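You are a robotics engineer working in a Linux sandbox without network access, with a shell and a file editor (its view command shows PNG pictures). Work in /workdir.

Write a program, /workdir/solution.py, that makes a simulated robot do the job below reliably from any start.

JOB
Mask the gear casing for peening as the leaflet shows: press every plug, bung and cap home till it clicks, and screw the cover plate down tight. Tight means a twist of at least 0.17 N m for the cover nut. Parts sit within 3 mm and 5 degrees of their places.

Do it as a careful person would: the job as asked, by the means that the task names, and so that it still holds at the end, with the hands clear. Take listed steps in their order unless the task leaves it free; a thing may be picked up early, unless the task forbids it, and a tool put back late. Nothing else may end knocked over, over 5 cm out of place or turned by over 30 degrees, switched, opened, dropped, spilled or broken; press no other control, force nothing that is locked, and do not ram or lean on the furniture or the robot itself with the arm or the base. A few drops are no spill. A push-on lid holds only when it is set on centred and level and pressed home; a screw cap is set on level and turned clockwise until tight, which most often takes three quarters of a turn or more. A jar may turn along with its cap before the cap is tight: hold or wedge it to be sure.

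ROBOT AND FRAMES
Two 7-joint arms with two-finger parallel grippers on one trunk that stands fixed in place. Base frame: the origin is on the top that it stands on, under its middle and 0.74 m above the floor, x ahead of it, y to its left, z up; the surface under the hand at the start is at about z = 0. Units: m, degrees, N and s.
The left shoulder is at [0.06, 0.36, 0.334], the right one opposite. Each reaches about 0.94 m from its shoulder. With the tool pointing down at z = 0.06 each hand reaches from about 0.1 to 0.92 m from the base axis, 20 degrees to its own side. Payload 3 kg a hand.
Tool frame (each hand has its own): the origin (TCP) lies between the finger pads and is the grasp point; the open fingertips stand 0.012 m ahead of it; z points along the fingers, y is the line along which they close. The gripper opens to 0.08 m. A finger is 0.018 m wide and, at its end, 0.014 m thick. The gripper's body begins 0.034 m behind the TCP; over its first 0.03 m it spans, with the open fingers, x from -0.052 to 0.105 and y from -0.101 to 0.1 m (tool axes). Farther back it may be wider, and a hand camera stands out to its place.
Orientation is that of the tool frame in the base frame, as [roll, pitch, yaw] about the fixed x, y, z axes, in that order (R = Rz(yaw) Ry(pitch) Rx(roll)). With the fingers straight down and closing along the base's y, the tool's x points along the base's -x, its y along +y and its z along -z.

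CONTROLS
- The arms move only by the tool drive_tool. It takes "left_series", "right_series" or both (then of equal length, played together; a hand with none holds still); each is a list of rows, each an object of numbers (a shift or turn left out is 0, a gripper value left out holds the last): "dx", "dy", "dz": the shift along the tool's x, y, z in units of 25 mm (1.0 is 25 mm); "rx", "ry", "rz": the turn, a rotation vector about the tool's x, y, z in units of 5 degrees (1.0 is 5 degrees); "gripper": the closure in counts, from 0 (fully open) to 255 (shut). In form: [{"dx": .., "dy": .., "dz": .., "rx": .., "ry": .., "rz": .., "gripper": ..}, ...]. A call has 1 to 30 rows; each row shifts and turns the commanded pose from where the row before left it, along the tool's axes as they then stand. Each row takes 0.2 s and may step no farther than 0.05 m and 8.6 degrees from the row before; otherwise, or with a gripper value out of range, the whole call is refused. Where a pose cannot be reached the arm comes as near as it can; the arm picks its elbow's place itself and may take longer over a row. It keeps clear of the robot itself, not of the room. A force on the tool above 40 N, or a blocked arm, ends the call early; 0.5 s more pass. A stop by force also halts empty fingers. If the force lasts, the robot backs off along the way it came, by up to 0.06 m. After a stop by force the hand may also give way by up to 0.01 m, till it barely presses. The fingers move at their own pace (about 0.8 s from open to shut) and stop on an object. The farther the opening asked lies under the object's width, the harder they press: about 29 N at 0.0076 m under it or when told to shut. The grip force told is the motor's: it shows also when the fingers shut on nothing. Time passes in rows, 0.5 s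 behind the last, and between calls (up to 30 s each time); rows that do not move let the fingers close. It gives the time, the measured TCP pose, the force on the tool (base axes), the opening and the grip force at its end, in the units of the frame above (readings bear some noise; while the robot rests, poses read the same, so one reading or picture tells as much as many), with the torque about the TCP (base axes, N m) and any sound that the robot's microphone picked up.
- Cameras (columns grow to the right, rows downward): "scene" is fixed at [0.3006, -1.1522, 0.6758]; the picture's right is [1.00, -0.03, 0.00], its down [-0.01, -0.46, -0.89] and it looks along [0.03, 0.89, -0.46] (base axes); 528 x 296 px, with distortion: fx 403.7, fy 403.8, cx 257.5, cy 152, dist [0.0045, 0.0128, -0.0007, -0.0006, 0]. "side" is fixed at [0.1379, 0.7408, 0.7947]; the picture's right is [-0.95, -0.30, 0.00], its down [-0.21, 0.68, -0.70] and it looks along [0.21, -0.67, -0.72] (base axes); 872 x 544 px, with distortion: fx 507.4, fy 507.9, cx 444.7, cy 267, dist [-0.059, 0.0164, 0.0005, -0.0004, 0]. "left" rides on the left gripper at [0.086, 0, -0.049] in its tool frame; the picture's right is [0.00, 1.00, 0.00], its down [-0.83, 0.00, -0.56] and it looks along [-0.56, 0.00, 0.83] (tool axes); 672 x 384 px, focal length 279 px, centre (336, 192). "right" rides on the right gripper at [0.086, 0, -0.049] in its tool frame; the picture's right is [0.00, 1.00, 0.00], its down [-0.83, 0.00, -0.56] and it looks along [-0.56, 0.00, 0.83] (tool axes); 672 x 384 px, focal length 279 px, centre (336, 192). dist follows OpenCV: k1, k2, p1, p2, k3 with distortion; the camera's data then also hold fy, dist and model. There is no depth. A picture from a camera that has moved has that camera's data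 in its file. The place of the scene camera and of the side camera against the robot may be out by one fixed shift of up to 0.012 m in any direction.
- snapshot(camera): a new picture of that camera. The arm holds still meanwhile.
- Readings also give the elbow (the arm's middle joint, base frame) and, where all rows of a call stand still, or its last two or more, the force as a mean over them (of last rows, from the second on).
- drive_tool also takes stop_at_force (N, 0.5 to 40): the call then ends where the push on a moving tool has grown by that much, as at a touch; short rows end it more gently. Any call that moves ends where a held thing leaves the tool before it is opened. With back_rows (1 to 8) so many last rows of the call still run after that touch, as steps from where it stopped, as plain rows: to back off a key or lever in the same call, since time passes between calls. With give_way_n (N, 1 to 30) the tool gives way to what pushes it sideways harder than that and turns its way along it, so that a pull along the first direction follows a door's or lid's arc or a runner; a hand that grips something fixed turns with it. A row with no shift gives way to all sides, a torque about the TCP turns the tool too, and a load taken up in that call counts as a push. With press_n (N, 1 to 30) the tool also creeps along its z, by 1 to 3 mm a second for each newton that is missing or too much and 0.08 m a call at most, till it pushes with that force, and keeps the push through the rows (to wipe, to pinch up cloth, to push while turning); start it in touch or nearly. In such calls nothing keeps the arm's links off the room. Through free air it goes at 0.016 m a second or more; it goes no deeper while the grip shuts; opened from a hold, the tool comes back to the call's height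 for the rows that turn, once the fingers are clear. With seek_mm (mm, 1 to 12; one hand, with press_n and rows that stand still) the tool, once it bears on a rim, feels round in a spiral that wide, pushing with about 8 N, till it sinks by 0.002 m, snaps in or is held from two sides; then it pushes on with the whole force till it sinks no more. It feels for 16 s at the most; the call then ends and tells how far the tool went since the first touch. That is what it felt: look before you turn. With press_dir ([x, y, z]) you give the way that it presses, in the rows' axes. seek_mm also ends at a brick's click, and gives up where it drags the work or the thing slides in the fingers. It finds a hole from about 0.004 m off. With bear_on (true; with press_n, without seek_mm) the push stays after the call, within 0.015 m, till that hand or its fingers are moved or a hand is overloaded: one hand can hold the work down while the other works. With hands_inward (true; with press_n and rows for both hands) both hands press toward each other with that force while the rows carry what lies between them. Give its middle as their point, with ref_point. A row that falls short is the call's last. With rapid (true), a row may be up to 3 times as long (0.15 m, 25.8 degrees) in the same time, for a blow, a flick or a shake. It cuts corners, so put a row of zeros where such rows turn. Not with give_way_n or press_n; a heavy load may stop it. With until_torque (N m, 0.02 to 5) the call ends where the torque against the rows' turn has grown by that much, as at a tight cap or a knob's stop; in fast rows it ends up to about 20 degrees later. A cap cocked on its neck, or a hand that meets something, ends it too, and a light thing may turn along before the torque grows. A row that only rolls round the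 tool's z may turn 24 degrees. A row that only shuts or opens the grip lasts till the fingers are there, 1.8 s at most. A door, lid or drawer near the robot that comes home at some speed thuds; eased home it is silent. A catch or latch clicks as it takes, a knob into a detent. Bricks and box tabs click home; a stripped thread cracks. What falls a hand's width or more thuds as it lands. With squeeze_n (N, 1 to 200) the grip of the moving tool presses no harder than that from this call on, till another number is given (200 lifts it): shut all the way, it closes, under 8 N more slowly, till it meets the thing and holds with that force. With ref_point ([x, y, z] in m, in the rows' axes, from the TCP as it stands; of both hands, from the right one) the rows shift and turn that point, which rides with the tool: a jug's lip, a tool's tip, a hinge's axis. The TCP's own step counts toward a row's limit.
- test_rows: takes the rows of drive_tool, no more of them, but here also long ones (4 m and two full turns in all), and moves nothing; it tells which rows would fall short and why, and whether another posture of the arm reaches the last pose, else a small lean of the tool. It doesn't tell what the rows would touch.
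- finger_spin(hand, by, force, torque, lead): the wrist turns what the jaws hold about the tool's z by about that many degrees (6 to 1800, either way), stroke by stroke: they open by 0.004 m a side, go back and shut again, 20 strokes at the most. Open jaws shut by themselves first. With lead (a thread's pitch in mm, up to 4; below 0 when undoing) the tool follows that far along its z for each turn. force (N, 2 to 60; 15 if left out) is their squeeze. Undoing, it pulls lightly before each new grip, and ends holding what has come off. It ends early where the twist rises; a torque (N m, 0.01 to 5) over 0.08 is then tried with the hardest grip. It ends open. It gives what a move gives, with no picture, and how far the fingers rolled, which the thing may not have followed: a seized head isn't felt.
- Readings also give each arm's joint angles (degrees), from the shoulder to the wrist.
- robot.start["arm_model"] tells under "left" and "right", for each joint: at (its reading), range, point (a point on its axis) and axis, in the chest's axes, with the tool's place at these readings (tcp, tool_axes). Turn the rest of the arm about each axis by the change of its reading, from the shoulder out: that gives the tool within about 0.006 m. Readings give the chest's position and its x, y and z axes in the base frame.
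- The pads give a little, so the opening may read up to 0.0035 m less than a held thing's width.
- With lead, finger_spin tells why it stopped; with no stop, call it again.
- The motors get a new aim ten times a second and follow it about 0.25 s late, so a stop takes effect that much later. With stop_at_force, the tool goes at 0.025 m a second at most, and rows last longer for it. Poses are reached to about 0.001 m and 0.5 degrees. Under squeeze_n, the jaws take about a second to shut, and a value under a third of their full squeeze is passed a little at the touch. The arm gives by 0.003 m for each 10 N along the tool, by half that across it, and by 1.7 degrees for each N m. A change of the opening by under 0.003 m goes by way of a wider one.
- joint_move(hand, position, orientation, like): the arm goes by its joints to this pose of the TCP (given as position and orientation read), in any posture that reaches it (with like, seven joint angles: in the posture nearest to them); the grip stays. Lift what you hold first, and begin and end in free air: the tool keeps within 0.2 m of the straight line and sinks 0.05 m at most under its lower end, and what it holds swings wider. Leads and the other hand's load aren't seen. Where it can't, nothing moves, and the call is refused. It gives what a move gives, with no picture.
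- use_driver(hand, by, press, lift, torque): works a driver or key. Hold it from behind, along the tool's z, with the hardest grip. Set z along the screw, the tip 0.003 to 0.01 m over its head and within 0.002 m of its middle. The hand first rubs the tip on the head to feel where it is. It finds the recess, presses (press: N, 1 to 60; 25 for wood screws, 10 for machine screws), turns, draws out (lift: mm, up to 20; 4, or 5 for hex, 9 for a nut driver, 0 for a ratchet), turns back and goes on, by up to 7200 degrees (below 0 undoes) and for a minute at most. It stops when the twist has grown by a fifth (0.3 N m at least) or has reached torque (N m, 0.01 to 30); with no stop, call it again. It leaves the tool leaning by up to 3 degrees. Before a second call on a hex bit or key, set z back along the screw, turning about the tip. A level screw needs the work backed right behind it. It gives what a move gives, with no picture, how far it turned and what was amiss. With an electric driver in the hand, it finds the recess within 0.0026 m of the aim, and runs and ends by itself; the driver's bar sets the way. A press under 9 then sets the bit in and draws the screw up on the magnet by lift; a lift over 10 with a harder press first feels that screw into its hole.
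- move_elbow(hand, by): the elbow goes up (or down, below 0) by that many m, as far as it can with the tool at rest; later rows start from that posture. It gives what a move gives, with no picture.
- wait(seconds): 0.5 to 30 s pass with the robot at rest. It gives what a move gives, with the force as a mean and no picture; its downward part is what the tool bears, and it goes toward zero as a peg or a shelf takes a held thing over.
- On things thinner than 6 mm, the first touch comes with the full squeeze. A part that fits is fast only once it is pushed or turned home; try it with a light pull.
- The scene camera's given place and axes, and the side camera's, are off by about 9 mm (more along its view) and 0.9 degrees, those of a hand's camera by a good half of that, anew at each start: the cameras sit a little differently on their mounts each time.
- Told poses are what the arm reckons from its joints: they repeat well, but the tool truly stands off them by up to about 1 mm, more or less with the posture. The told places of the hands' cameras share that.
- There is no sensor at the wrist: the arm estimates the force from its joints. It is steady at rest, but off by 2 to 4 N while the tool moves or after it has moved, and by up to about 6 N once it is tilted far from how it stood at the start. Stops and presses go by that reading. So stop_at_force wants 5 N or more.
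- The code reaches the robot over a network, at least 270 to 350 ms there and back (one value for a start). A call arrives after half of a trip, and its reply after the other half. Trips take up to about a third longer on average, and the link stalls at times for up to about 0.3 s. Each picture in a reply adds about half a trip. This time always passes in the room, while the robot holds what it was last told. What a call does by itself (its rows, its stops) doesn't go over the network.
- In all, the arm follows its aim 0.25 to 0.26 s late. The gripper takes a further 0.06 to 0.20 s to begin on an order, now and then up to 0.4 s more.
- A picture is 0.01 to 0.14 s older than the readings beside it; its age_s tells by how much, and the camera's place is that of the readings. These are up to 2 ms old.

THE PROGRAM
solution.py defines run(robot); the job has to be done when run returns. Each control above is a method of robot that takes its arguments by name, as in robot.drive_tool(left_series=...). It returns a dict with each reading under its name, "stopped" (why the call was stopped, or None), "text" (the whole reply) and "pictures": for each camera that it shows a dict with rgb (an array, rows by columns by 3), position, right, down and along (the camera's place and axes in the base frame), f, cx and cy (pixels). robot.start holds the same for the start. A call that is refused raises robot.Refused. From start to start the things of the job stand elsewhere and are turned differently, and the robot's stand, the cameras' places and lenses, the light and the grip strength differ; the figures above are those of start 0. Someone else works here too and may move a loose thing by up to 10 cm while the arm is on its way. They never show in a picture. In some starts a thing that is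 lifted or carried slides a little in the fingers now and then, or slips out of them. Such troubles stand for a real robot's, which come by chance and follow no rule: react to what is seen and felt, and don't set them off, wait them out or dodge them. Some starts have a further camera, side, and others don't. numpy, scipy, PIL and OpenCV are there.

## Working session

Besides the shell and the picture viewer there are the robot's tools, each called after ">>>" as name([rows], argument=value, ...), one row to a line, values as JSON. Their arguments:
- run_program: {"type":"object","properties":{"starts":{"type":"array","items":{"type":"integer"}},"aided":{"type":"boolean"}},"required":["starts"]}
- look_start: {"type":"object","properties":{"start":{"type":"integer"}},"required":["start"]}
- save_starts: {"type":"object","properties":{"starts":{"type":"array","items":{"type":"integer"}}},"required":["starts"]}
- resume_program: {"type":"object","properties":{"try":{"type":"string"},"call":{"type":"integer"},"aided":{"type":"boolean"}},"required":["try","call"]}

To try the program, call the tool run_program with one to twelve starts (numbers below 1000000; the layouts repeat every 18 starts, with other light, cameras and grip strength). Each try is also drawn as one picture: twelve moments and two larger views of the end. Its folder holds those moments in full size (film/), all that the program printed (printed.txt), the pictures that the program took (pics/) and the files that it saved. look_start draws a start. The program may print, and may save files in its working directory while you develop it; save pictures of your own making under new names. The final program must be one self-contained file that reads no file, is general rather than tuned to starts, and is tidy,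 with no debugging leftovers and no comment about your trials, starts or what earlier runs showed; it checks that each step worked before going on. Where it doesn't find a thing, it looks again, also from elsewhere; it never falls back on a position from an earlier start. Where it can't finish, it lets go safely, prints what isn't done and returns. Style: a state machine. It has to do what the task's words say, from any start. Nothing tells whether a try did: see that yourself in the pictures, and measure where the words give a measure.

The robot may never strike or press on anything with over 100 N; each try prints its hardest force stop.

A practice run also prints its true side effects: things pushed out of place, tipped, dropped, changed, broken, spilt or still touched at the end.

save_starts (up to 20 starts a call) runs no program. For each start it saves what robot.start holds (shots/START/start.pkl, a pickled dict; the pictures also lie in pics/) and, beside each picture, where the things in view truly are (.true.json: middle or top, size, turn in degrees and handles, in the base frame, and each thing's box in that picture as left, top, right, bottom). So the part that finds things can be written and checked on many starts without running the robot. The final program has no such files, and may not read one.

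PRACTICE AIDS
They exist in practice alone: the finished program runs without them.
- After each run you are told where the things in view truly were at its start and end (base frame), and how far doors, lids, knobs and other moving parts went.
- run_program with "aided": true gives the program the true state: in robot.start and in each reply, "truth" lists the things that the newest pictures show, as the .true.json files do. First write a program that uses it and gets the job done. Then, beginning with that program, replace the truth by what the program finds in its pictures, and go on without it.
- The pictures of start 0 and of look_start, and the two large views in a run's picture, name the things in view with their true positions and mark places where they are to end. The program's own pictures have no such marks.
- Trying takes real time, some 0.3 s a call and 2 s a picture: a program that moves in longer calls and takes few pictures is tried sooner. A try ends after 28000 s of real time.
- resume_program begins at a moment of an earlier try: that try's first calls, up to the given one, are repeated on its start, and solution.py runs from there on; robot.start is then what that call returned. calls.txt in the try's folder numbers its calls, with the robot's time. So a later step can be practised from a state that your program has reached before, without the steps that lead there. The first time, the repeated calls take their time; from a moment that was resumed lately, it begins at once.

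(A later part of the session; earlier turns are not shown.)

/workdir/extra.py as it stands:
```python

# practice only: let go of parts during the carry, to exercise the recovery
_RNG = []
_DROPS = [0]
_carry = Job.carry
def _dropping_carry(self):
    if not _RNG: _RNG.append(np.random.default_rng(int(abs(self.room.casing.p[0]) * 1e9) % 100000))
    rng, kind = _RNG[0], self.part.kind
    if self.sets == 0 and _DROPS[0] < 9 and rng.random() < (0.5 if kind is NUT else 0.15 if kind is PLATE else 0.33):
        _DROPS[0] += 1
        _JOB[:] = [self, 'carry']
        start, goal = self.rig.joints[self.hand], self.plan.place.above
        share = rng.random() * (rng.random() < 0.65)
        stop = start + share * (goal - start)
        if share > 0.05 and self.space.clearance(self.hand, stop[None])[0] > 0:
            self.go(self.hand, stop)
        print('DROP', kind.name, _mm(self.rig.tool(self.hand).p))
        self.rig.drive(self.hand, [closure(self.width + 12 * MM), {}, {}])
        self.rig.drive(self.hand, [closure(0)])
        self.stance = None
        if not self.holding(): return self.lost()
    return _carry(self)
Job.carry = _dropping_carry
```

```bash
cd /workdir; ls; wc -l src/*; cat build.sh; cat sl.sh lg.sh
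```

```text
all.txt
ba.npy
ba.py
base.py
build.sh
debug.py
dev.py
e1.py
e2.py
e3.py
e4.py
e5.py
e6.py
e7.py
ed.py
exp.py
extra.py
extra_drop.py
extra_grip.py
extra_test.py
lg.sh
mkexp.sh
mont.py
pics
resume.py
runs
shots
show.py
sl.sh
solution.py
src
st.py
start0
stp.sh
t1.py
t10.py
t11.py
t12.py
t13.py
t14.py
t15.py
t16.py
t17.py
t18.py
t19.py
t2.py
t20.py
t21.py
t22.py
t23.py
t24.py
t25.py
t26.py
t27.py
t3.py
t30.py
t31.py
t32.py
t33.py
t34.py
t35.py
t36.py
t37.py
t38.py
t39.py
t4.py
t40.py
t41.py
t42.py
t43.py
t44.py
t45.py
t46.py
t47.py
t48.py
t49.py
t5.py
t50.py
t51.py
t52.py
t53.py
t54.py
t55.py
t56.py
t56b.py
t57.py
t58.py
t59.py
t6.py
t7.py
t8.py
t9.py
t_arm.py
tri.py
v
x.py
   118 src/a_geo.py
   106 src/b_arm.py
   121 src/c_things.py
   336 src/d_camera.py
   255 src/e_shapes.py
   404 src/f_room.py
   395 src/g_plan.py
   149 src/h_rig.py
   477 src/i_job.py
  2361 total
#!/bin/bash
# build.sh            final program;  build.sh dev [stop states]   with logging
cd /workdir
if [ "$1" = dev ]; then (cat src/*.py; echo "_STOP='$2'.split()"; cat debug.py; cat extra.py 2>/dev/null) > solution.py; else cat src/*.py > solution.py; fi
python3 -c "import ast;ast.parse(open('solution.py').read())" && python3 -m pyflakes solution.py 2>/dev/null; wc -l solution.py
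#!/bin/bash
# sl.sh run from_line to_line
sed -n "$2,$3p" /workdir/runs/$1/log.txt | grep -v snapshot | sed -E "s/ e \[[^]]*\]//; s/ q \[[^]]*\]//; s/the force on the tool changed by as much as was asked/FSTOP/; s/; the commanded.*//; s/stop_at_force/saf/; s/ +/ /g; s/\[ /[/g" | cut -c1-170
#!/bin/bash
# lg.sh run from_t to_t
python3 - "$@" <<'P'
import sys,re
t=0;a,b=float(sys.argv[2]),float(sys.argv[3]);skip=False
for l in open(f'/workdir/runs/{sys.argv[1]}/log.txt'):
    m=re.match(r'\s+\d+ t([\d.]+)',l)
    if m: t=float(m.group(1))
    if a<=t<=b:
        if re.match(r'\s+\d+ snapshot',l) and len(sys.argv)<5: continue
        l=re.sub(r' e \[[^\]]*\]','',l.rstrip())
        for x,y in (('the force on the tool changed by as much as was asked','FSTOP'),("; the commanded pose now lies on the row's",''),('stop_at_force','saf'),('the force on the tool passed its limit at','LIMIT'),('(the readings are from after the stop)',''),('until_torque','ut'),('the torque grew by the amount asked','TQ')): l=l.replace(x,y)
        print(re.sub(r'\s+',' ',l).replace('[ ','[')[:190])
P
```

```bash
cd /workdir; cat src/i_job.py
```

```text
# ---------------------------------------------------------- state machine

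class State(Enum):
    SURVEY = auto()      # map the bench, calibrate the cameras, find the parts
    CHOOSE = auto()      # plan the next part of the leaflet
    SEARCH = auto()      # look for parts again, from other places
    EXAMINE = auto()     # look at one part closely from two sides
    APPROACH = auto()    # go over the part and see that it is still there
    GRIP = auto()
    CARRY = auto()       # go over its place and see how it sits in the fingers
    REPLAN = auto()      # find another way to put down what the fingers hold
    SET = auto()         # put it on its seat
    LAY = auto()         # put it on a free spot, to grip it better from there
    RELEASE = auto()
    PRESS = auto()       # press a plug, bung or cap home and level with the shut fingers
    TIGHTEN = auto()     # screw a nut down
    RECOVER = auto()     # get the hand clear after a halted move
    INSPECT = auto()     # look over the finished casing
    FINISH = auto()
    DONE = auto()


# Poses for the survey: x, y to the hand's own side, z, tilt.
WIDE_VIEWS = ((0.38, 0.52, 0.30, 34), (0.40, 0.46, 0.30, 6), (0.40, 0.14, 0.30, 8), (0.33, 0.17, 0.27, 45))
SET_FORCE, PRESS_FORCES = 18, (22, 30)
ARM_GIVE = 0.27 * MM                            # for each newton
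STROKE_ANGLE, LAST_STROKES, SNUG_TORQUE, TIGHT_TORQUE = 270, 6, 0.16, 0.3
MOST_SETS, MOST_TRIES, MOST_SEARCHES, MOST_HALTS = 2, 5, 3, 25


class Job:
    """Each state is the method of its name, which gives the next state."""

    def __init__(self, robot):
        self.rig, self.room = Rig(robot), Room()
        self.space = Space(self.rig.arms, self.room.heights())
        self.hand = HANDS[0]
        self.part = self.plan = None
        self.stance = None             # the one that the hand has gone down to
        self.held = None               # the pose of the held part in the tool frame
        self.width = 0.0               # the opening at which it is held
        self.shift = np.zeros(3)       # of the seat, as the hand's camera sees it from close by
        self.failed = []               # hands and poses at which a move went wrong
        self.turns_left = {kind: 14 + 6 * len(places_of(kind)) for kind in KINDS}
        self.sets = self.searches = self.halts = self.inspections = 0
        self.random = np.random.default_rng(0)

    def run(self):
        state = State.SURVEY
        while state is not State.DONE:
            try:
                state = getattr(self, state.name.lower())()
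            except Halted as halt:
                self.note_failure(f"Halted in {state.name.lower()}: {halt}", weight=2)
                self.halts += 1
                ending = state is State.FINISH or self.halts > MOST_HALTS
                state = State.DONE if state is State.FINISH else State.FINISH if ending else State.RECOVER
        missing = [seat.kind.name for seat in self.room.seats if not seat.done]
        print(f"Not done: {', '.join(missing)}." if missing else "The casing is masked.")

    # -- helpers

    def go(self, hand, posture):
        """Parks the other arm, and brings this one into a posture."""
        self.hand = hand
        self.rig.travel(other_hand(hand), PARKED, self.space)
        self.rig.travel(hand, posture, self.space)

    def view_from(self, hand, posture):
        self.go(hand, posture)
        self.rig.call("wait", seconds=0.5)
        return self.rig.look(hand)

    def views_from(self, hand, poses):
        """Pictures from those of the poses that the hand can reach."""
        views = []
        for pose in poses:
            posture, _ = self.space.posture(hand, pose, self.rig.joints[hand])
            if posture is not None:
                views.append(self.view_from(hand, posture))
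        return views

    def wide_views(self, hand, scatter):
        side = self.rig.arms[hand].side
        offsets = self.random.uniform(-1, 1, (len(WIDE_VIEWS), 3)) * [0.05, 0.08, 60] * scatter
        return self.views_from(hand, [Pose(np.array([x + dx, side * y + 0.04 + dy, z]), pointing_down(yaw, tilt))
                                      for (x, y, z, tilt), (dx, dy, yaw) in zip(WIDE_VIEWS, offsets)])

    def casing_views(self, hand, yaws):
        middle = self.room.casing.p + UP * 0.2
        return self.views_from(hand, [Pose(middle + turn(2, yaw)[:, 0] * 0.01, pointing_down(yaw, 18)) for yaw in yaws])

    def remap(self):
        self.space = Space(self.rig.arms, self.room.heights())

    def planner(self, part):
        return Planner(self.space, self.room, part, self.rig.joints, self.failed)

    def note_failure(self, message, weight=1):
        print(message)
        if self.stance:
            self.failed += [(self.hand, self.stance.tool)] * weight

    def come_over(self, stance, height, opening=None):
        """Brings the plan's hand to that height over a stance."""
        self.hand, self.stance = self.plan.hand, stance
        self.go(self.hand, stance.above)
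        self.rig.glide(self.hand, stance.tool.shifted(UP * height), opening)

    def look_over(self, stance, height, opening=None):
        self.come_over(stance, height, opening)
        return self.rig.look(self.hand)

    def rise(self, opening=None):
        """Sets the fingers, and lifts the working hand to where it may travel."""
        rig, stance, self.stance = self.rig, self.stance, None
        way_out = stance and rig.arms[self.hand].tool(stance.above).p
        if stance and np.linalg.norm(rig.tool(self.hand).p - stance.tool.p) < np.linalg.norm(way_out - stance.tool.p):
            rig.lift(self.hand, min(stance.tool.p[2] + LOOK_HEIGHT, way_out[2]), opening, way_out)
            opening = None
        for height in TRAVEL_HEIGHTS:
            rig.lift(self.hand, height - 2 * MM, opening)
            joints, opening = rig.joints, None
            if self.space.clearance(self.hand, joints[self.hand][None], joints[other_hand(self.hand)])[0] > -0.008:
                break

    def shut(self, least, most):
        """Shuts the fingers, and tells whether they stopped on something between those widths."""
        self.rig.drive(self.hand, [closure(0)])
        self.width = self.rig.opening(self.hand)
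        return least - 4 * MM < self.width < most + 2 * MM

    def holding(self):
        return self.rig.opening(self.hand) > min(self.width, self.part.kind.width) - 3 * MM

    def let_go(self):
        """Opens the fingers a little, and lifts the hand."""
        self.held = None
        self.rise(self.width + 9 * MM)

    def lost(self):
        print(f"The {self.part.kind.name} has left the fingers.")
        self.let_go()
        return State.SEARCH

    # -- looking

    def survey(self):
        rig, room = self.rig, self.room
        views = [] if self.halts else [rig.view(hand, rig.robot.start["pictures"][hand]) for hand in HANDS]
        for hand in HANDS:
            tool = rig.tool(hand)
            rig.glide(hand, Pose(np.array([min(tool.p[0], 0.42), tool.p[1], max(tool.p[2], 0.34)]), tool.R))
        views += [view for hand in HANDS for view in self.wide_views(hand, scatter=bool(self.halts))]
        room.casing = find_casing(views, room.seats)
        if room.casing is None:
            raise Halted("the casing doesn't show")
        views = [view for hand in HANDS[::-1] for view in self.casing_views(hand, (-75, 0, 75))] + views
        room.casing, misfit = calibrate(views, room.seats, room.casing)
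        if misfit > 0.6 or not room.furnish(views):
            raise Halted("the pictures don't fit the casing and its leaflet")
        room.surveyed = True
        room.detect(views)
        room.detect_plate(views)
        return State.CHOOSE

    def search(self):
        self.searches += 1
        self.remap()
        views = self.casing_views(self.hand, (-60, 60))
        for hand in (self.hand, other_hand(self.hand)):
            views += self.wide_views(hand, scatter=self.searches > 1)
        self.room.loose = []
        self.room.detect(views)
        if not self.room.seats[0].filled:
            self.room.detect_plate(views)
        self.room.fill_from_loose()
        return State.CHOOSE

    def examine(self):
        place = self.part.pose.p
        hand, postures = self.space.viewpoints(place, self.rig.joints)
        self.room.examine(self.part, [self.view_from(hand, posture) for posture in postures])
        for part in self.room.loose:
            part.examined |= part is self.part or np.linalg.norm(part.pose.p - place) < 0.01
        return State.CHOOSE

    def inspect(self):
        self.inspections += 1
        views = self.casing_views(self.hand, (-50, 50))
        for seat in self.room.seats:
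            pose = self.room.seat_pose(seat)
            if seat.done and not any(self.room.shows_at(view, seat.kind, pose) for view in views):
                print(f"A {seat.kind.name} is off its seat.")
                self.room.clear(seat)
                return State.SEARCH
        return State.FINISH

    # -- choosing

    def choose(self):
        room = self.room
        self.remap()
        waiting = [seat for seat in room.seats if not seat.done and seat.tries < MOST_TRIES
                   and self.turns_left[seat.kind] and (seat.kind is not NUT or room.seats[0].done)]
        if not waiting:
            return State.INSPECT if self.inspections < 3 else State.FINISH
        kind = waiting[0].kind
        self.turns_left[kind] -= 1
        for seat in waiting:
            if seat.kind is kind and seat.filled:
                seat.tries += 1
                self.part = room.part_on(seat)
                planner = self.planner(self.part)
                self.plan = planner.to_screw(seat) if kind is NUT else planner.to_press(seat)
                seat.done = not self.plan and self.rig.clicked
                return State.CHOOSE if not self.plan else State.TIGHTEN if kind is NUT else State.PRESS
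        parts = sorted((part for part in room.loose if part.kind is kind), key=self.urgency)
        for self.part in parts:
            if not self.part.examined and (self.part.tilt > 6 or len(self.part.sights) < 2 or kind is NUT):
                return State.EXAMINE
        for self.part, to_seat in self.moves_for(parts):
            planner = self.planner(self.part)
            self.plan = planner.to_seat(self.part.pose) if to_seat else planner.to_free_spot()
            if self.plan:
                return State.APPROACH
        if self.searches < MOST_SEARCHES:
            return State.SEARCH
        self.turns_left[kind] = self.searches = 0
        return State.CHOOSE

    def urgency(self, part):
        """Parts that gave trouble come last; lying ones first, as few seats suit their grips."""
        troubles = sum(np.linalg.norm(pose.p - part.pose.p) < 0.04 for _, pose in self.failed)
        return troubles // 2, part.tilt < 30, abs(part.pose.p[1] - self.rig.arms[self.hand].shoulder[1])

    def moves_for(self, parts):
        """What to try in turn: a part to its seat, a part to a free spot, a neighbour out of the way."""
        yield from product(parts, [True])
        yield from product(parts, [False])
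        for part, neighbour in product(parts, self.room.loose):
            if neighbour not in parts and np.linalg.norm(neighbour.pose.p - part.pose.p) < 0.07:
                yield neighbour, False

    # -- fetching

    def approach(self):
        plan, part, before = self.plan, self.part, self.part.pose
        self.room.review(self.look_over(plan.pick, LOOK_HEIGHT, plan.pick.opening))
        self.plan = None
        if part in self.room.loose and np.linalg.norm(part.pose.p - before.p) < 8 * MM:
            planner = self.planner(part)
            self.plan = (planner.to_seat(part.pose, [plan.hand], plan.pick.tool) if plan.seat
                         else planner.to_free_spot([plan.hand], plan.pick.tool))
        if self.plan:
            return State.GRIP
        self.note_failure(f"The {part.kind.name} doesn't lie as planned.")
        self.rise()
        return State.CHOOSE

    def grip(self):
        rig, part, kind, pick = self.rig, self.part, self.part.kind, self.plan.pick
        rig.lower(self.hand, pick.tool, 5 * MM, 10, pick.opening)
        tool = rig.tool(self.hand)
        widths = (kind.width, kind.width) if self.plan.seat else (2 * kind.rings[0, 2] + 2 * MM, pick.opening - 5 * MM)
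        if np.linalg.norm(tool.p - pick.tool.p) > 2.5 * MM:
            self.note_failure(f"The fingers didn't get down to the {kind.name}.")
        elif not self.shut(*widths):
            self.note_failure(f"The fingers didn't get the {kind.name}.")
        else:
            self.held, self.sets = squared(tool.inverse().then(part.pose), kind), 0
            self.room.loose.remove(part)
            self.rise()
            return State.CARRY if self.holding() else self.lost()
        self.rise(pick.opening)
        part.examined = False
        return State.EXAMINE

    def carry(self):
        plan, kind = self.plan, self.part.kind
        view = self.look_over(plan.place, kind.entry - kind.seated + 15 * MM if plan.seat else LOOK_HEIGHT)
        if not self.holding():
            return self.lost()
        view.robot = []                # all of it lies behind the part and its seat
        seen = self.room.in_hand(view, kind, view.tool.then(self.held))
        if seen:
            self.held = view.tool.inverse().then(seen)
        self.sets += 1
        tool = self.tool_for(plan.target)
        slip = (tool.p - plan.place.tool.p) / MM
        if np.hypot(*slip[:2]) > 3 or not -3 < slip[2] < 9 or turn_between(tool.R, plan.place.tool.R) > 7:
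            print(f"The {kind.name} has shifted in the fingers.")
            if self.sets < 2 * MOST_SETS:
                return State.REPLAN
        if not plan.seat:
            return State.LAY
        self.shift = casing_shift(view, self.room.seats, self.room.casing)
        return State.SET

    def replan(self):
        self.rise()
        if not self.holding():
            return self.lost()
        planner, held = self.planner(self.part), squared(self.held, self.part.kind)
        to_seat = self.plan.seat and self.sets < MOST_SETS and planner.put_down(self.hand, held, planner.free_seats)
        plan = (to_seat or planner.put_down(self.hand, held, planner.resting_poses)
                or planner.put_down(self.hand, held, planner.tumbling_poses))
        if not plan:
            raise Halted("there is no place to put the part down")
        self.plan = plan
        return State.CARRY

    # -- putting on

    def tool_for(self, target):
        """The tool's pose that brings the held part to a target, turned as little as may be."""
        part = self.rig.tool(self.hand).then(self.held)
        if self.part.kind is PLATE:
            turned = min(target.R @ turn(2, (0, 180)), key=lambda axes: turn_between(axes, part.R))
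            return Pose(target.p, turned).then(self.held.inverse())
        return leaned(part, target.p, target.R[:, 2]).then(self.held.inverse())

    def set(self):
        kind = self.part.kind
        home = self.tool_for(self.plan.target.shifted(self.shift))
        self.rig.clicked = False
        seated = self.slip_on(home) if kind in (PLATE, NUT) else self.push_in(home)
        if not self.holding():
            return self.lost()
        if seated:
            return State.RELEASE
        self.note_failure(f"The {kind.name} didn't go onto its seat.")
        return State.REPLAN

    def height_over(self, home):
        return self.rig.tool(self.hand).p[2] - home.p[2]

    def feel_in(self, force):
        """Eases off, and lets the held part feel its way in, straight down."""
        self.rig.lift(self.hand, self.rig.tool(self.hand).p[2] + 3 * MM)
        down = self.rig.tool(self.hand).R.T @ -UP
        self.rig.drive(self.hand, [{}] * 10, press_n=force, seek_mm=3, press_dir=down.tolist())

    def slip_on(self, home):
        """Lowers the plate over its studs, or a nut onto the start of its thread."""
        kind = self.part.kind
        rest = home.shifted(UP * NUT_START * (kind is NUT))
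        self.rig.lower(self.hand, rest.shifted(-UP * 1.5 * MM), kind.entry - kind.seated + 4 * MM, 7)
        if self.height_over(rest) > 1.5 * MM:
            self.feel_in(6)
        return self.height_over(rest) < 2 * MM

    def push(self, home, over, force):
        """Pushes down toward a pose with that force, slowly from so high over it."""
        self.rig.lower(self.hand, home.shifted(-UP * force * ARM_GIVE), over + force * ARM_GIVE, force)

    def push_in(self, home):
        """Pushes a plug, bung or cap in; where it meets the rim, it feels its way."""
        kind = self.part.kind
        self.push(home, kind.entry - kind.seated + 2 * MM, SET_FORCE)
        if not self.rig.clicked and self.height_over(home) > 4 * MM:
            self.feel_in(12)
        return self.rig.clicked or self.height_over(home) < 4 * MM

    def release(self):
        room, seat = self.room, self.plan.seat
        self.let_go()
        view = self.rig.look(self.hand)
        pose = self.plan.target.shifted(UP * NUT_START * (seat.kind is NUT))
        if not room.shows_at(view, seat.kind, pose):
            print(f"The {seat.kind.name} didn't stay on its seat.")
            return State.SEARCH
        room.fill(seat, pose)
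        self.searches = 0
        room.review(view)
        return State.CHOOSE

    def press(self):
        """The part is home once it has clicked and the fingers feel its top at the right height."""
        plan, part = self.plan, self.part
        self.come_over(plan.pick, 15 * MM, 0)
        for force in PRESS_FORCES:
            self.push(plan.pick.tool, 4 * MM, force)
            if self.rig.clicked and self.height_over(plan.pick.tool) < MM:
                break
        plan.seat.done = self.rig.clicked and abs(self.height_over(plan.pick.tool)) < 2 * MM
        self.rise()
        if plan.seat.done or plan.seat.tries == MOST_TRIES:
            return State.CHOOSE
        print(f"The {part.kind.name} hasn't clicked home.")
        self.room.clear(plan.seat)
        self.room.loose.append(part)
        return State.EXAMINE

    def lay(self):
        rest = self.tool_for(self.plan.target)
        self.rig.lower(self.hand, rest.shifted(-UP * MM), 6 * MM, 6)
        if not self.holding():
            return self.lost()
        if self.height_over(rest) > 15 * MM:
            raise Halted("the hand didn't get down")
        self.part = Part(self.part.kind, self.rig.tool(self.hand).then(self.held))
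        self.room.loose.append(self.part)
        self.let_go()
        return State.EXAMINE

    # -- screwing

    def stroke(self, start, torque):
        """Grips and turns the nut, then opens and goes back to that start of the next stroke.

        Gives how far the fingers turned before the torque stopped them.
        """
        rig, hand, degrees = self.rig, self.hand, STROKE_ANGLE
        if not self.shut(NUT.width, NUT.width):
            raise Halted("the fingers didn't get the cover nut")
        wrist = rig.joints[hand][6]
        if rig.drive(hand, twist(degrees, THREAD_PITCH), until_torque=torque):
            rolled = abs(rig.joints[hand][6] - wrist)
            degrees = rolled + wrap(heading(start.R[:, 0]) - heading(rig.tool(hand).R[:, 0]) - rolled)
        back = twist(-degrees)
        there = reduce(Pose.then, map(step_of, back), rig.aims[hand])
        rig.drive(hand, [closure(self.plan.pick.opening)] + back + rows_between(there, start, CAREFUL_SPEED) + [{}])
        rig.aims[hand] = rig.tool(hand)
        return degrees

    def tighten(self):
        """Runs the nut down till it is snug or shows on the plate. It is tight once a higher torque
        stops it again and again, or once the fingers have slipped round it for whole strokes."""
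        plan, nut, home = self.plan, self.part, self.plan.target
        view = self.look_over(plan.pick, 25 * MM, plan.pick.opening)
        start = plan.pick.tool.shifted(casing_shift(view, self.room.seats, self.room.casing))
        self.rig.lower(self.hand, start, 3 * MM, 10)
        travel, sunk, stops, holds = nut.pose.p[2] - home.p[2], 0.0, 0, 0
        while stops < 2 and sunk < travel + 1.6 * THREAD_PITCH:
            degrees = self.stroke(start.shifted(-UP * min(sunk + THREAD_PITCH / 3, travel)),
                                  SNUG_TORQUE if sunk > travel - THREAD_PITCH else TIGHT_TORQUE)
            sunk, stops = sunk + max(degrees, 60) / 360 * THREAD_PITCH, stops + 1 if degrees < 120 else 0
        snug = stops == 2 or travel < NUT_START / 2
        for _ in range(LAST_STROKES if snug else 0):
            holds += self.stroke(start.shifted(-UP * travel), TIGHT_TORQUE) < 120
            if holds == 3:
                break
        self.rise(plan.pick.opening)
        view = self.rig.look(self.hand)
        nut.pose.p[2] = home.p[2] + np.clip(self.room.height_of(view, nut) - home.p[2], 0, NUT_START)
        if not self.room.shows_at(view, NUT, nut.pose):
            print("The cover nut has come off its stud.")
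            self.room.clear(plan.seat)
            return State.SEARCH
        plan.seat.done = snug and nut.pose.p[2] - home.p[2] < NUT_START / 2
        return State.CHOOSE

    # -- troubles and the end

    def recover(self):
        if not self.room.surveyed:
            return State.SURVEY
        if self.held is not None:
            return State.REPLAN
        self.rise()
        return State.CHOOSE

    def finish(self):
        if self.held is not None:
            tool = self.rig.tool(self.hand)
            self.rig.lower(self.hand, Pose(np.r_[tool.p[:2], 10 * MM], tool.R), 1, 6)
            self.let_go()
        self.rise()
        self.go(self.hand, PARKED)
        return State.DONE


def run(robot):
    Job(robot).run()
```

```bash
cd /workdir; cat src/g_plan.py
```

```text
# --------------------------------------------------------------- planning

TRAVEL_HEIGHTS = (0.15, 0.21, 0.28)
LOOK_HEIGHT = 0.05          # how far over its goal the hand stops to look
PARKED = np.array([-140.0, 9, 86, 120, -9, 58, -20])      # the shoulder is turned to leave room by the foot
COLUMN, WRIST, PALM = slice(0, 7), slice(16, None), slice(25, None)   # groups of the arm's balls
STROKE_START = {"left": 85, "right": -175}     # of the last joint, for screwing
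SPACE_CELL = 10 * MM
PAD_HALF = np.array([8.5, 1, 11.5]) * MM
# Where on the pads a pinched point may lie, and what it costs to have it near their edge.
PAD_SPOTS = MM * np.array([[x, 0, z] for x in (-7, -3.5, 0, 3.5, 7) for z in np.arange(-5, 10.1, 1.25)])
PAD_COSTS = ((PAD_SPOTS / PAD_HALF) ** 4).sum(1) * 2
# From tight to roomy: play round the fingers and under them, round the body and under it,
# and how much wider than the part the fingers open (mm); then the cost of having no more room.
# The first is only for fetching a part out of a tight corner.
PLAYS = ((0, 0.0, 2, 0, 6, 7.0), (0, 0.7, 4, 2, 8, 2.5), (2, 0.9, 5, 3, 10, 0.8), (3, 1.1, 7, 6, 14, 0.3),
         (6, 1.3, 10, 10, 18, 0.0))
BODY_SKIN = np.vstack([box_skin(low, high, 7 * MM) for low, high in HAND_BOXES])


def gaps(balls, radii, others, other_radii):
    """For each posture, the least gap between two sets of balls."""
    apart = np.linalg.norm(balls[:, :, None] - others[..., None, :, :], axis=-1)
    return (apart - radii[:, None] - other_radii).min((1, 2))


@lru_cache
def finger_skin(shut, wide):
    """Points round the space that the fingers sweep between two openings."""
    slices = []
    for z in np.arange(12, -38, -2) * MM:
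        half, inner, outer = (np.interp(-z, -FINGER_SHAPE[:, 0], column) for column in FINGER_SHAPE.T[1:])
        points = box_skin(np.array([-half, shut / 2 + inner, z - MM]), np.array([half, wide / 2 + outer, z]), 2 * MM)
        rim = (abs(points[:, 0]) == half) | np.isin(points[:, 1], (points[:, 1].min(), points[:, 1].max()))
        slices.append(points[(points[:, 2] == z) & (rim | (not slices))])
    return np.vstack([np.vstack(slices) * [1, side, 1] for side in (-1, 1)])


def span_of(kind, tool, breadth=PAD_HALF[0] + 2 * MM):
    """How wide the part is between the fingers, for a pose of the tool in its frame."""
    x, y, z = tool.local(skin_of(kind)).T
    return 2 * abs(y[(abs(x) < breadth) & (z < 14.5 * MM)]).max()


@dataclass
class Grip:
    """A way to hold a part: the tool's pose in the part's frame."""
    cost: float
    tilt: float
    tool: Pose


@lru_cache
def grips_of(kind):
    """The grips on a part's handle, the best first: straight, centred and along much of it."""
    low, high, _ = kind.handle - kind.length / 2
    line = np.outer(np.arange(low + MM / 4, high, MM / 2), UP)
    facing, grips = flat_pose(0, 0, 90 * (kind is PLATE)), []
    for tilt, side, rise in product(range(-70, 71, 7), np.arange(-12, 13, 1.5), np.arange(7.6, 30, 1.5)):
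        tool = facing.then(Pose(np.array([side * MM, 0, low + rise * MM]), pointing_down(0, tilt)))
        held = (abs(tool.local(line)) < PAD_HALF).all(1).sum() / 2
        if held > 5 and (kind is PLATE or span_of(kind, tool) < kind.width + MM):
            grips.append(Grip((tilt / 55) ** 2 + 0.6 * bool(tilt) + abs(side) / 10 + 14 / held, tilt, tool))
    return sorted(grips, key=lambda grip: grip.cost)


def pinches_of(part):
    """Orientations in which the fingers can close on a part where it lies, with their costs, the best first."""
    options = []
    for yaw, tilt, roll in product(range(0, 360, 10), range(-40, 66, 5), (0, -5, 5, -10, 10, -15, 15)):
        axes = pointing_down(yaw) @ turn(0, roll) @ turn(1, tilt)
        skew = (2.5 * np.degrees(np.arccos(min(abs(axes[:, 1] @ part.pose.R[:, 0]), 1))) if part.kind is PLATE
                else abs(90 - angle_between(axes[:, 1], part.axis)) * (2.5 if part.tilt < 45 else 1))
        if skew < 46 or part.kind is not PLATE and part.tilt > 45:
            askew = min(skew / 22, 2 + abs(90 - skew) / 60)      # end to end holds too
            options.append(((tilt / 55) ** 2 + askew ** 2 + abs(roll) / 20, tilt, axes))
    return sorted(options, key=lambda option: option[0])


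def anchors_of(kind):
    """Points within a part on which the pads can close."""
    if kind is PLATE:
        return MM * np.array([[0, y, 2.5] for y in range(-40, 41, 10)])
    return np.outer(np.linspace(-1, 1, 6) * (kind.length / 2 - 3.5 * MM), UP)


def spins_of(kind):
    """The turns about a part's axis in which it can be gripped."""
    return turn(2, (0, 180) if kind is PLATE else np.arange(0, 360, 15))


@dataclass
class Stance:
    """Where a hand works, how wide it opens there, and the posture above it from which it comes down."""
    cost: float
    tool: Pose
    opening: float
    above: np.ndarray


@dataclass
class Plan:
    """How one part gets to a seat, or to a free spot if there is no seat."""
    cost: float
    hand: str
    part: Part
    seat: Seat
    target: Pose
    pick: Stance
    place: Stance


class Space:
    """The free space of the arms, over a height map; the arm that doesn't work stands parked."""

    def __init__(self, arms, heights):
        self.arms, self.heights = arms, heights
        step = round(SPACE_CELL / MM)
        coarse = heights.reshape(heights.shape[0] // step, step, -1, step).max((1, 3))
        self.distance = distance_transform_edt(np.arange(0, 0.7, SPACE_CELL) > coarse[..., None], SPACE_CELL)

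    def clearance(self, hand, joints, other=PARKED, travelling=True):
        """For each posture, how much more room it leaves than it must.

        The hand itself counts only in travel; at work, the planner fits its true shape in.
        """
        arm, second = self.arms[hand], self.arms[other_hand(hand)]
        balls = arm.balls(joints)
        cells = (balls - np.r_[BENCH[0] + SPACE_CELL / 2, 0]) / SPACE_CELL
        room = map_coordinates(self.distance, cells.transpose(2, 0, 1), order=1, mode="nearest") - BALL_RADIUS
        room[:, PALM] = np.minimum(room, balls[..., 2] - BALL_RADIUS - 0.05)[:, PALM] - 0.015
        moving = slice(8, None if travelling else PALM.start)
        fixed = np.vstack([arm.foot, MAST_BALLS, second.foot])
        for each in (arm, second):
            beside = np.linalg.norm(balls[..., :2] - each.shoulder[:2], axis=-1) - FOOT_RADIUS
            room = np.minimum(room, np.hypot(np.maximum(beside, 0), np.maximum(balls[..., 2] - FOOT_TOP, 0)) - BALL_RADIUS)
        return np.min([room[:, moving].min(1) - 0.014,
                       gaps(balls[:, moving], BALL_RADIUS[moving], fixed[:, :3], fixed[:, 3]) - 0.021,
                       gaps(balls[:, 8:], BALL_RADIUS[8:], second.balls(other)[0], BALL_RADIUS) - 0.027,
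                       gaps(balls[:, WRIST], BALL_RADIUS[WRIST], balls[:, COLUMN], BALL_RADIUS[COLUMN]) - 0.021], 0)

    def posture(self, hand, tool, near, exits=None):
        """The easiest posture for a pose and its cost, or None.

        With exits, it is the posture at one of those points from which the hand can come down to the pose.
        """
        arm = self.arms[hand]
        low, margin = arm.postures(tool)
        low, margin = low[margin > 5], margin[margin > 5]
        efforts = ((low[:, 2] / 80) ** 2 + (low[:, 4] / 90) ** 2 + np.maximum(20 - margin, 0) / 10
                   + np.maximum(25 - abs(low[:, 5]), 0) / 15 + np.maximum(100 - low[:, 3], 0) / 50)
        for point in (exits or [tool.p]) if len(low) else ():
            high, margin = arm.postures(Pose(point, tool.R))
            high = high[margin > 5]
            changes = np.linalg.norm(high[:, None] - low, axis=2)
            follows, change = changes.argmin(1), changes.min(1)
            costs = efforts[follows] + change / 100 + abs(high - near).max(1) / 400
            order = [i for i in costs.argsort() if change[i] < 50]
            for some in (order[:8], order[8::2]):
                spare = self.clearance(hand, low[follows[some]], travelling=False) if some else np.zeros(0)
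                if (spare > 0).any():
                    spare = np.minimum(spare, self.clearance(hand, high[some]))
                    totals = np.where(spare > 0, costs[some] + np.maximum(0.025 - spare, 0) / 0.02, np.inf)
                    if totals.min() < np.inf:
                        return high[some[totals.argmin()]], totals.min()
        return None, np.inf

    def route(self, hand, start, goal, other):
        """Postures that lead from one to another by straight moves of the joints, or None."""
        least = min(0.0, *self.clearance(hand, np.array([start, goal]), other)) - 0.004

        def free(a, b):
            way = np.linspace(a, b, int(abs(a - b).max() / 3) + 2)
            return all(self.clearance(hand, some, other).min() > least for some in (way[::5], way))

        if free(start, goal):
            return [goal]
        arm, random = self.arms[hand], np.random.default_rng(0)
        for spread in (6, 12, 24, 40):
            stops = start + np.outer(random.random(120), goal - start) + random.normal(0, spread, (120, 7))
            stops = np.clip(stops, arm.low + 8, arm.high - 8)
            stops = stops[self.clearance(hand, stops, other) > 0.015]
            stops = sorted(stops, key=lambda stop: np.linalg.norm(stop - start) + np.linalg.norm(stop - goal))[:30]
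            firsts = [stop for stop in stops if free(start, stop)]
            lasts = [stop for stop in stops if free(stop, goal)]
            for first, last in sorted(product(firsts, lasts), key=lambda pair: np.linalg.norm(pair[0] - pair[1]))[:40]:
                if free(first, last):
                    return [first, goal] if first is last else [first, last, goal]
        return None

    def viewpoints(self, point, joints):
        """A hand, and two of its postures from which its camera sees a point from different sides."""
        options = []
        for hand in HANDS:
            found = []
            for yaw, height in product(range(0, 360, 30), TRAVEL_HEIGHTS):
                back = 0.6 * (height - point[2]) - 0.06
                tool = Pose(np.r_[point[:2], height] - turn(2, yaw)[:, 0] * back, pointing_down(yaw))
                posture, cost = self.posture(hand, tool, joints[hand])
                found.append((cost + 10 * height, yaw, posture))
            options += [(a[0] + b[0] + 2 * abs(np.cos(np.radians(a[1] - b[1]))), hand, [a[2], b[2]])
                        for a, b in combinations(found, 2) if a[1] != b[1]]
        cost, hand, postures = min(options, key=lambda option: option[0])
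        return hand, postures if cost < np.inf else []


class Planner:
    """Chooses hand, grip and postures for one part; it shuns stances that have failed."""

    def __init__(self, space, room, part, joints, failed):
        self.space, self.room, self.part, self.joints, self.failed = space, room, part, joints, failed
        heights = room.heights(without=part)
        stamp(heights, flat_pose(0, 0, 0), MAST_SHAPE)
        for arm in space.arms.values():
            stamp(heights, flat_pose(*arm.shoulder[:2], 0), FOOT_SHAPE)
        self.widened = [heights.astype(np.float16)]          # by 0 to 10 mm
        for shape in (cv2.MORPH_RECT, cv2.MORPH_CROSS) * 5:
            heights = cv2.dilate(heights, cv2.getStructuringElement(shape, (3, 3)))
            self.widened.append(heights.astype(np.float16))
        self._postures = {}

    def play(self, positions, rotations, width):
        """For poses of the tool, which of PLAYS it has on its way straight down; else -1."""
        levels, alive = np.full(len(positions), -1), np.nonzero(rotations[:, 2, 2] < -0.3)[0]
        for level, (beside, under, around, below, wider, _) in enumerate(PLAYS):
            fingers = finger_skin(self.part.kind.width, width + wider * MM)
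            for stride, (skin, play, drop) in product((23, 1), ((fingers, beside, under), (BODY_SKIN, around, below))):
                if not len(alive):
                    return levels
                points = skin[::stride] @ rotations[alive].transpose(0, 2, 1) + positions[alive, None]
                alive = alive[(points[..., 2] - self.widened[play][cells_of(points)]).min(1) > drop * MM]
            levels[alive] = level
        return levels

    def exits(self, tool, outward):
        """Points at which the hand may leave a pose: straight up, or slanting away from an arm's foot."""
        points = [np.r_[tool.p[:2], height] for height in TRAVEL_HEIGHTS]
        for point in (points[0] + outward * way for way in (0.05, 0.1) if outward.any()):
            line = np.linspace(tool.p + UP * LOOK_HEIGHT, point, 5) - UP * 0.025
            if (self.play(line, np.array([tool.R] * 5), self.part.kind.width) > 0).all():
                points.append(point)
        return points

    def stance(self, hand, tool, level, width):
        """The stance at a pose that has that play. Postures are shared among poses near each other."""
        outward = min(((tool.p - arm.shoulder) * [1, 1, 0] for arm in self.space.arms.values()), key=np.linalg.norm)
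        cramped = np.linalg.norm(outward) < 0.22
        key = (hand, *np.rint(tool.p / (0.008 if cramped else 0.04)), *np.rint(tool.R.ravel() * 20))
        if key not in self._postures:
            exits = self.exits(tool, unit(outward) * cramped)
            self._postures[key] = self.space.posture(hand, tool, self.joints[hand], exits)
        above, effort = self._postures[key]
        *_, wider, cost = PLAYS[level]
        cost += 3 * sum(other == hand and np.linalg.norm(pose.p - tool.p) < 0.02
                        and turn_between(pose.R, tool.R) < 20 for other, pose in self.failed) ** 2
        return Stance(cost + effort, tool, min(width + wider * MM, FULL_OPENING), above)

    def stances(self, hands, pose, grip, like=None):
        """For each hand that has one, its best stance with that grip on the part at a pose.

        If `like` is given, only stances that are turned about as that pose count.
        """
        frames, width = pose.R @ spins_of(self.part.kind), self.part.kind.width
        if like is not None:
            frames = frames[turn_between(frames @ grip.tool.R, like.R) < 17]
        positions, rotations = frames @ grip.tool.p + pose.p, frames @ grip.tool.R
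        levels, best = self.play(positions, rotations, width), {}
        for hand, spin in product(hands, np.argsort(-levels, kind="stable")[:(levels > 0).sum()]):
            bound = best[hand].cost if hand in best else np.inf
            if PLAYS[levels[spin]][-1] + 0.25 < bound:
                stance = self.stance(hand, Pose(positions[spin], rotations[spin]), levels[spin], width)
                if stance.cost < bound:
                    best[hand] = stance
        return best

    def to_seat(self, pose, hands=HANDS, like=None):
        """The best plan to bring the part from a pose to a free seat, or None."""
        best, enough, tried = None, np.inf, Counter()
        for grip in grips_of(self.part.kind):
            if grip.cost > enough:
                break
            hopeful = tried[grip.tilt] < 6 and abs(angle_between(pose.R[:, 2], UP) - abs(grip.tilt)) < 62
            picks = self.stances(hands, pose, grip, like) if hopeful else {}
            tried[grip.tilt] += bool(picks)
            for _, seat, target in self.free_seats:
                bound = best.cost - grip.cost - 0.25 if best else np.inf
                able = [hand for hand in picks if picks[hand].cost < bound]
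                for hand, place in (self.stances(able, target, grip) if able else {}).items():
                    cost = grip.cost + picks[hand].cost + place.cost
                    if not best or cost < best.cost:
                        best = Plan(cost, hand, self.part, seat, target, picks[hand], place)
                        enough = (grip.cost + cost - 1.2) / 2
        return best

    def pinch(self, hands, axes):
        """For each hand that has one, its best stance for a pinch in that orientation."""
        part, options = self.part, []
        for anchor in anchors_of(part.kind):
            tool = Pose(part.pose.place(anchor), axes)
            width = 2 * MM * np.ceil(span_of(part.kind, part.pose.inverse().then(tool), 16 * MM) / (2 * MM))
            positions = tool.place(-PAD_SPOTS)
            levels = self.play(positions, np.broadcast_to(axes, (len(positions), 3, 3)), width)
            costs = PAD_COSTS + np.linalg.norm(anchor) / part.kind.length
            options += [(costs[i] + PLAYS[levels[i]][-1], costs[i], positions[i], levels[i], width)
                        for i in np.nonzero(levels >= 0)[0]]
        best = {}
        for hand, (_, cost, position, level, width) in product(hands, sorted(options, key=lambda o: o[0])[:24]):
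            stance = None if hand in best else self.stance(hand, Pose(position, axes), level, width)
            if stance and stance.cost < np.inf:
                best[hand] = replace(stance, cost=stance.cost + cost)
        return best

    def to_free_spot(self, hands=HANDS, like=None):
        """The best plan to pinch the part in any way and put it on a free spot, or None."""
        return self.pinch_to(self.resting_poses, hands, like) or self.pinch_to(self.tumbling_poses, hands, like)

    def pinch_to(self, targets, hands, like):
        best, enough, tried = None, np.inf, Counter()
        for cost, tilt, axes in pinches_of(self.part):
            if cost > enough:
                break
            if tried[tilt] > 2 or like is not None and turn_between(axes, like.R) > 17:
                continue
            for hand, pick in self.pinch(hands, axes).items():
                tried[tilt] += 1
                plan = self.put_down(hand, squared(pick.tool.inverse().then(self.part.pose), self.part.kind), targets)
                if plan and (not best or cost + pick.cost + plan.cost < best.cost):
                    best = replace(plan, cost=cost + pick.cost + plan.cost, pick=pick)
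                    enough = cost + (pick.cost + plan.cost - 1.5) / 2
        return best

    def put_down(self, hand, held, targets):
        """The best plan to bring the part, held like that, to one of the targets (cost, seat, pose); or None."""
        grip, best = Grip(0, 0, held.inverse()), None
        for cost, seat, target in targets:
            place = None if best and cost + 0.5 > best.cost else self.stances([hand], target, grip).get(hand)
            if place and (not best or cost + place.cost < best.cost):
                best = Plan(cost + place.cost, hand, self.part, seat, target, None, place)
        return best

    def to_screw(self, seat):
        """A plan to grip the nut on this seat from straight above, at the start of a stroke; or None."""
        plans = []
        for hand, yaw in product(HANDS, range(0, 360, 10)):
            tool = Pose(self.part.pose.p + UP * (16 * MM - NUT.length / 2), pointing_down(yaw))
            stance = self.stance(hand, tool, 2, NUT.width)
            if stance.cost < np.inf:
                cost = stance.cost + abs(stance.above[6] - STROKE_START[hand]) / 30
                plans.append(Plan(cost, hand, self.part, seat, self.room.seat_pose(seat), stance, stance))
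        return min(plans, key=lambda plan: plan.cost, default=None)

    def to_press(self, seat):
        """A plan to set the shut fingers on top of the part on this seat, from straight above; or None."""
        grip = Grip(0, 0, Pose(UP * (self.part.kind.length / 2 + FINGER_SHAPE[0, 0]), TOOL_DOWN))
        return min((Plan(stance.cost + abs(stance.above - self.joints[hand]).max() / 40, hand, self.part, seat,
                         self.part.pose, stance, stance)
                    for hand, stance in self.stances(HANDS, self.part.pose, grip).items()),
                   key=lambda plan: plan.cost, default=None)

    @cached_property
    def free_seats(self):
        return [(0, seat, self.room.seat_pose(seat)) for seat in self.room.seats
                if seat.kind is self.part.kind and not seat.filled]

    @cached_property
    def free_spots(self):
        """An open stretch of the mat before each arm."""
        taken = (self.widened[0][::10, ::10] > 0) | self.room.barred[::10, ::10]
        open_by = np.minimum(distance_transform_edt(~taken) * 10 * MM, 0.11).ravel()
        spots = BENCH[0] + np.indices(taken.shape).reshape(2, -1).T * 10 * MM
        return [spots[np.argmax(open_by - 0.25 * np.hypot(spots[:, 0] - 0.42, (spots[:, 1] - 0.25 * arm.side) / 2))]
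                for arm in self.space.arms.values()]

    def over(self, spot, axis, height):
        return pose_along([*spot, lowest_of(self.part.kind, axis) + height], axis)

    @cached_property
    def resting_poses(self):
        """Targets in which the part rests on a free spot, by what it costs to go on from there."""
        kind, targets = self.part.kind, []
        for spot, axis in product(self.free_spots, resting_axes(kind)[:9 if kind.lying and self.part.tilt > 45 else 1]):
            target = self.over(spot, axis, 0.5 * MM)
            onward = self.to_seat(target)
            targets.append((onward.cost if onward else 25, target))
        least = min(cost for cost, _ in targets)
        return sorted(((cost - least, None, target) for cost, target in targets), key=lambda target: target[0])

    @cached_property
    def tumbling_poses(self):
        """Targets just over a free spot from which the part settles by itself; upside down comes last."""
        return [(height / 2 + 12 * (tilts[0] > 110), None, self.over(spot, turn(2, yaw) @ turn(1, tilt)[:, 2], height * MM))
                for tilts, height in product(((100, 70, 40, 10), (135, 165)), (3, 8, 14))
                for tilt, spot, yaw in product(tilts, self.free_spots, range(0, 360, 45))]
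```

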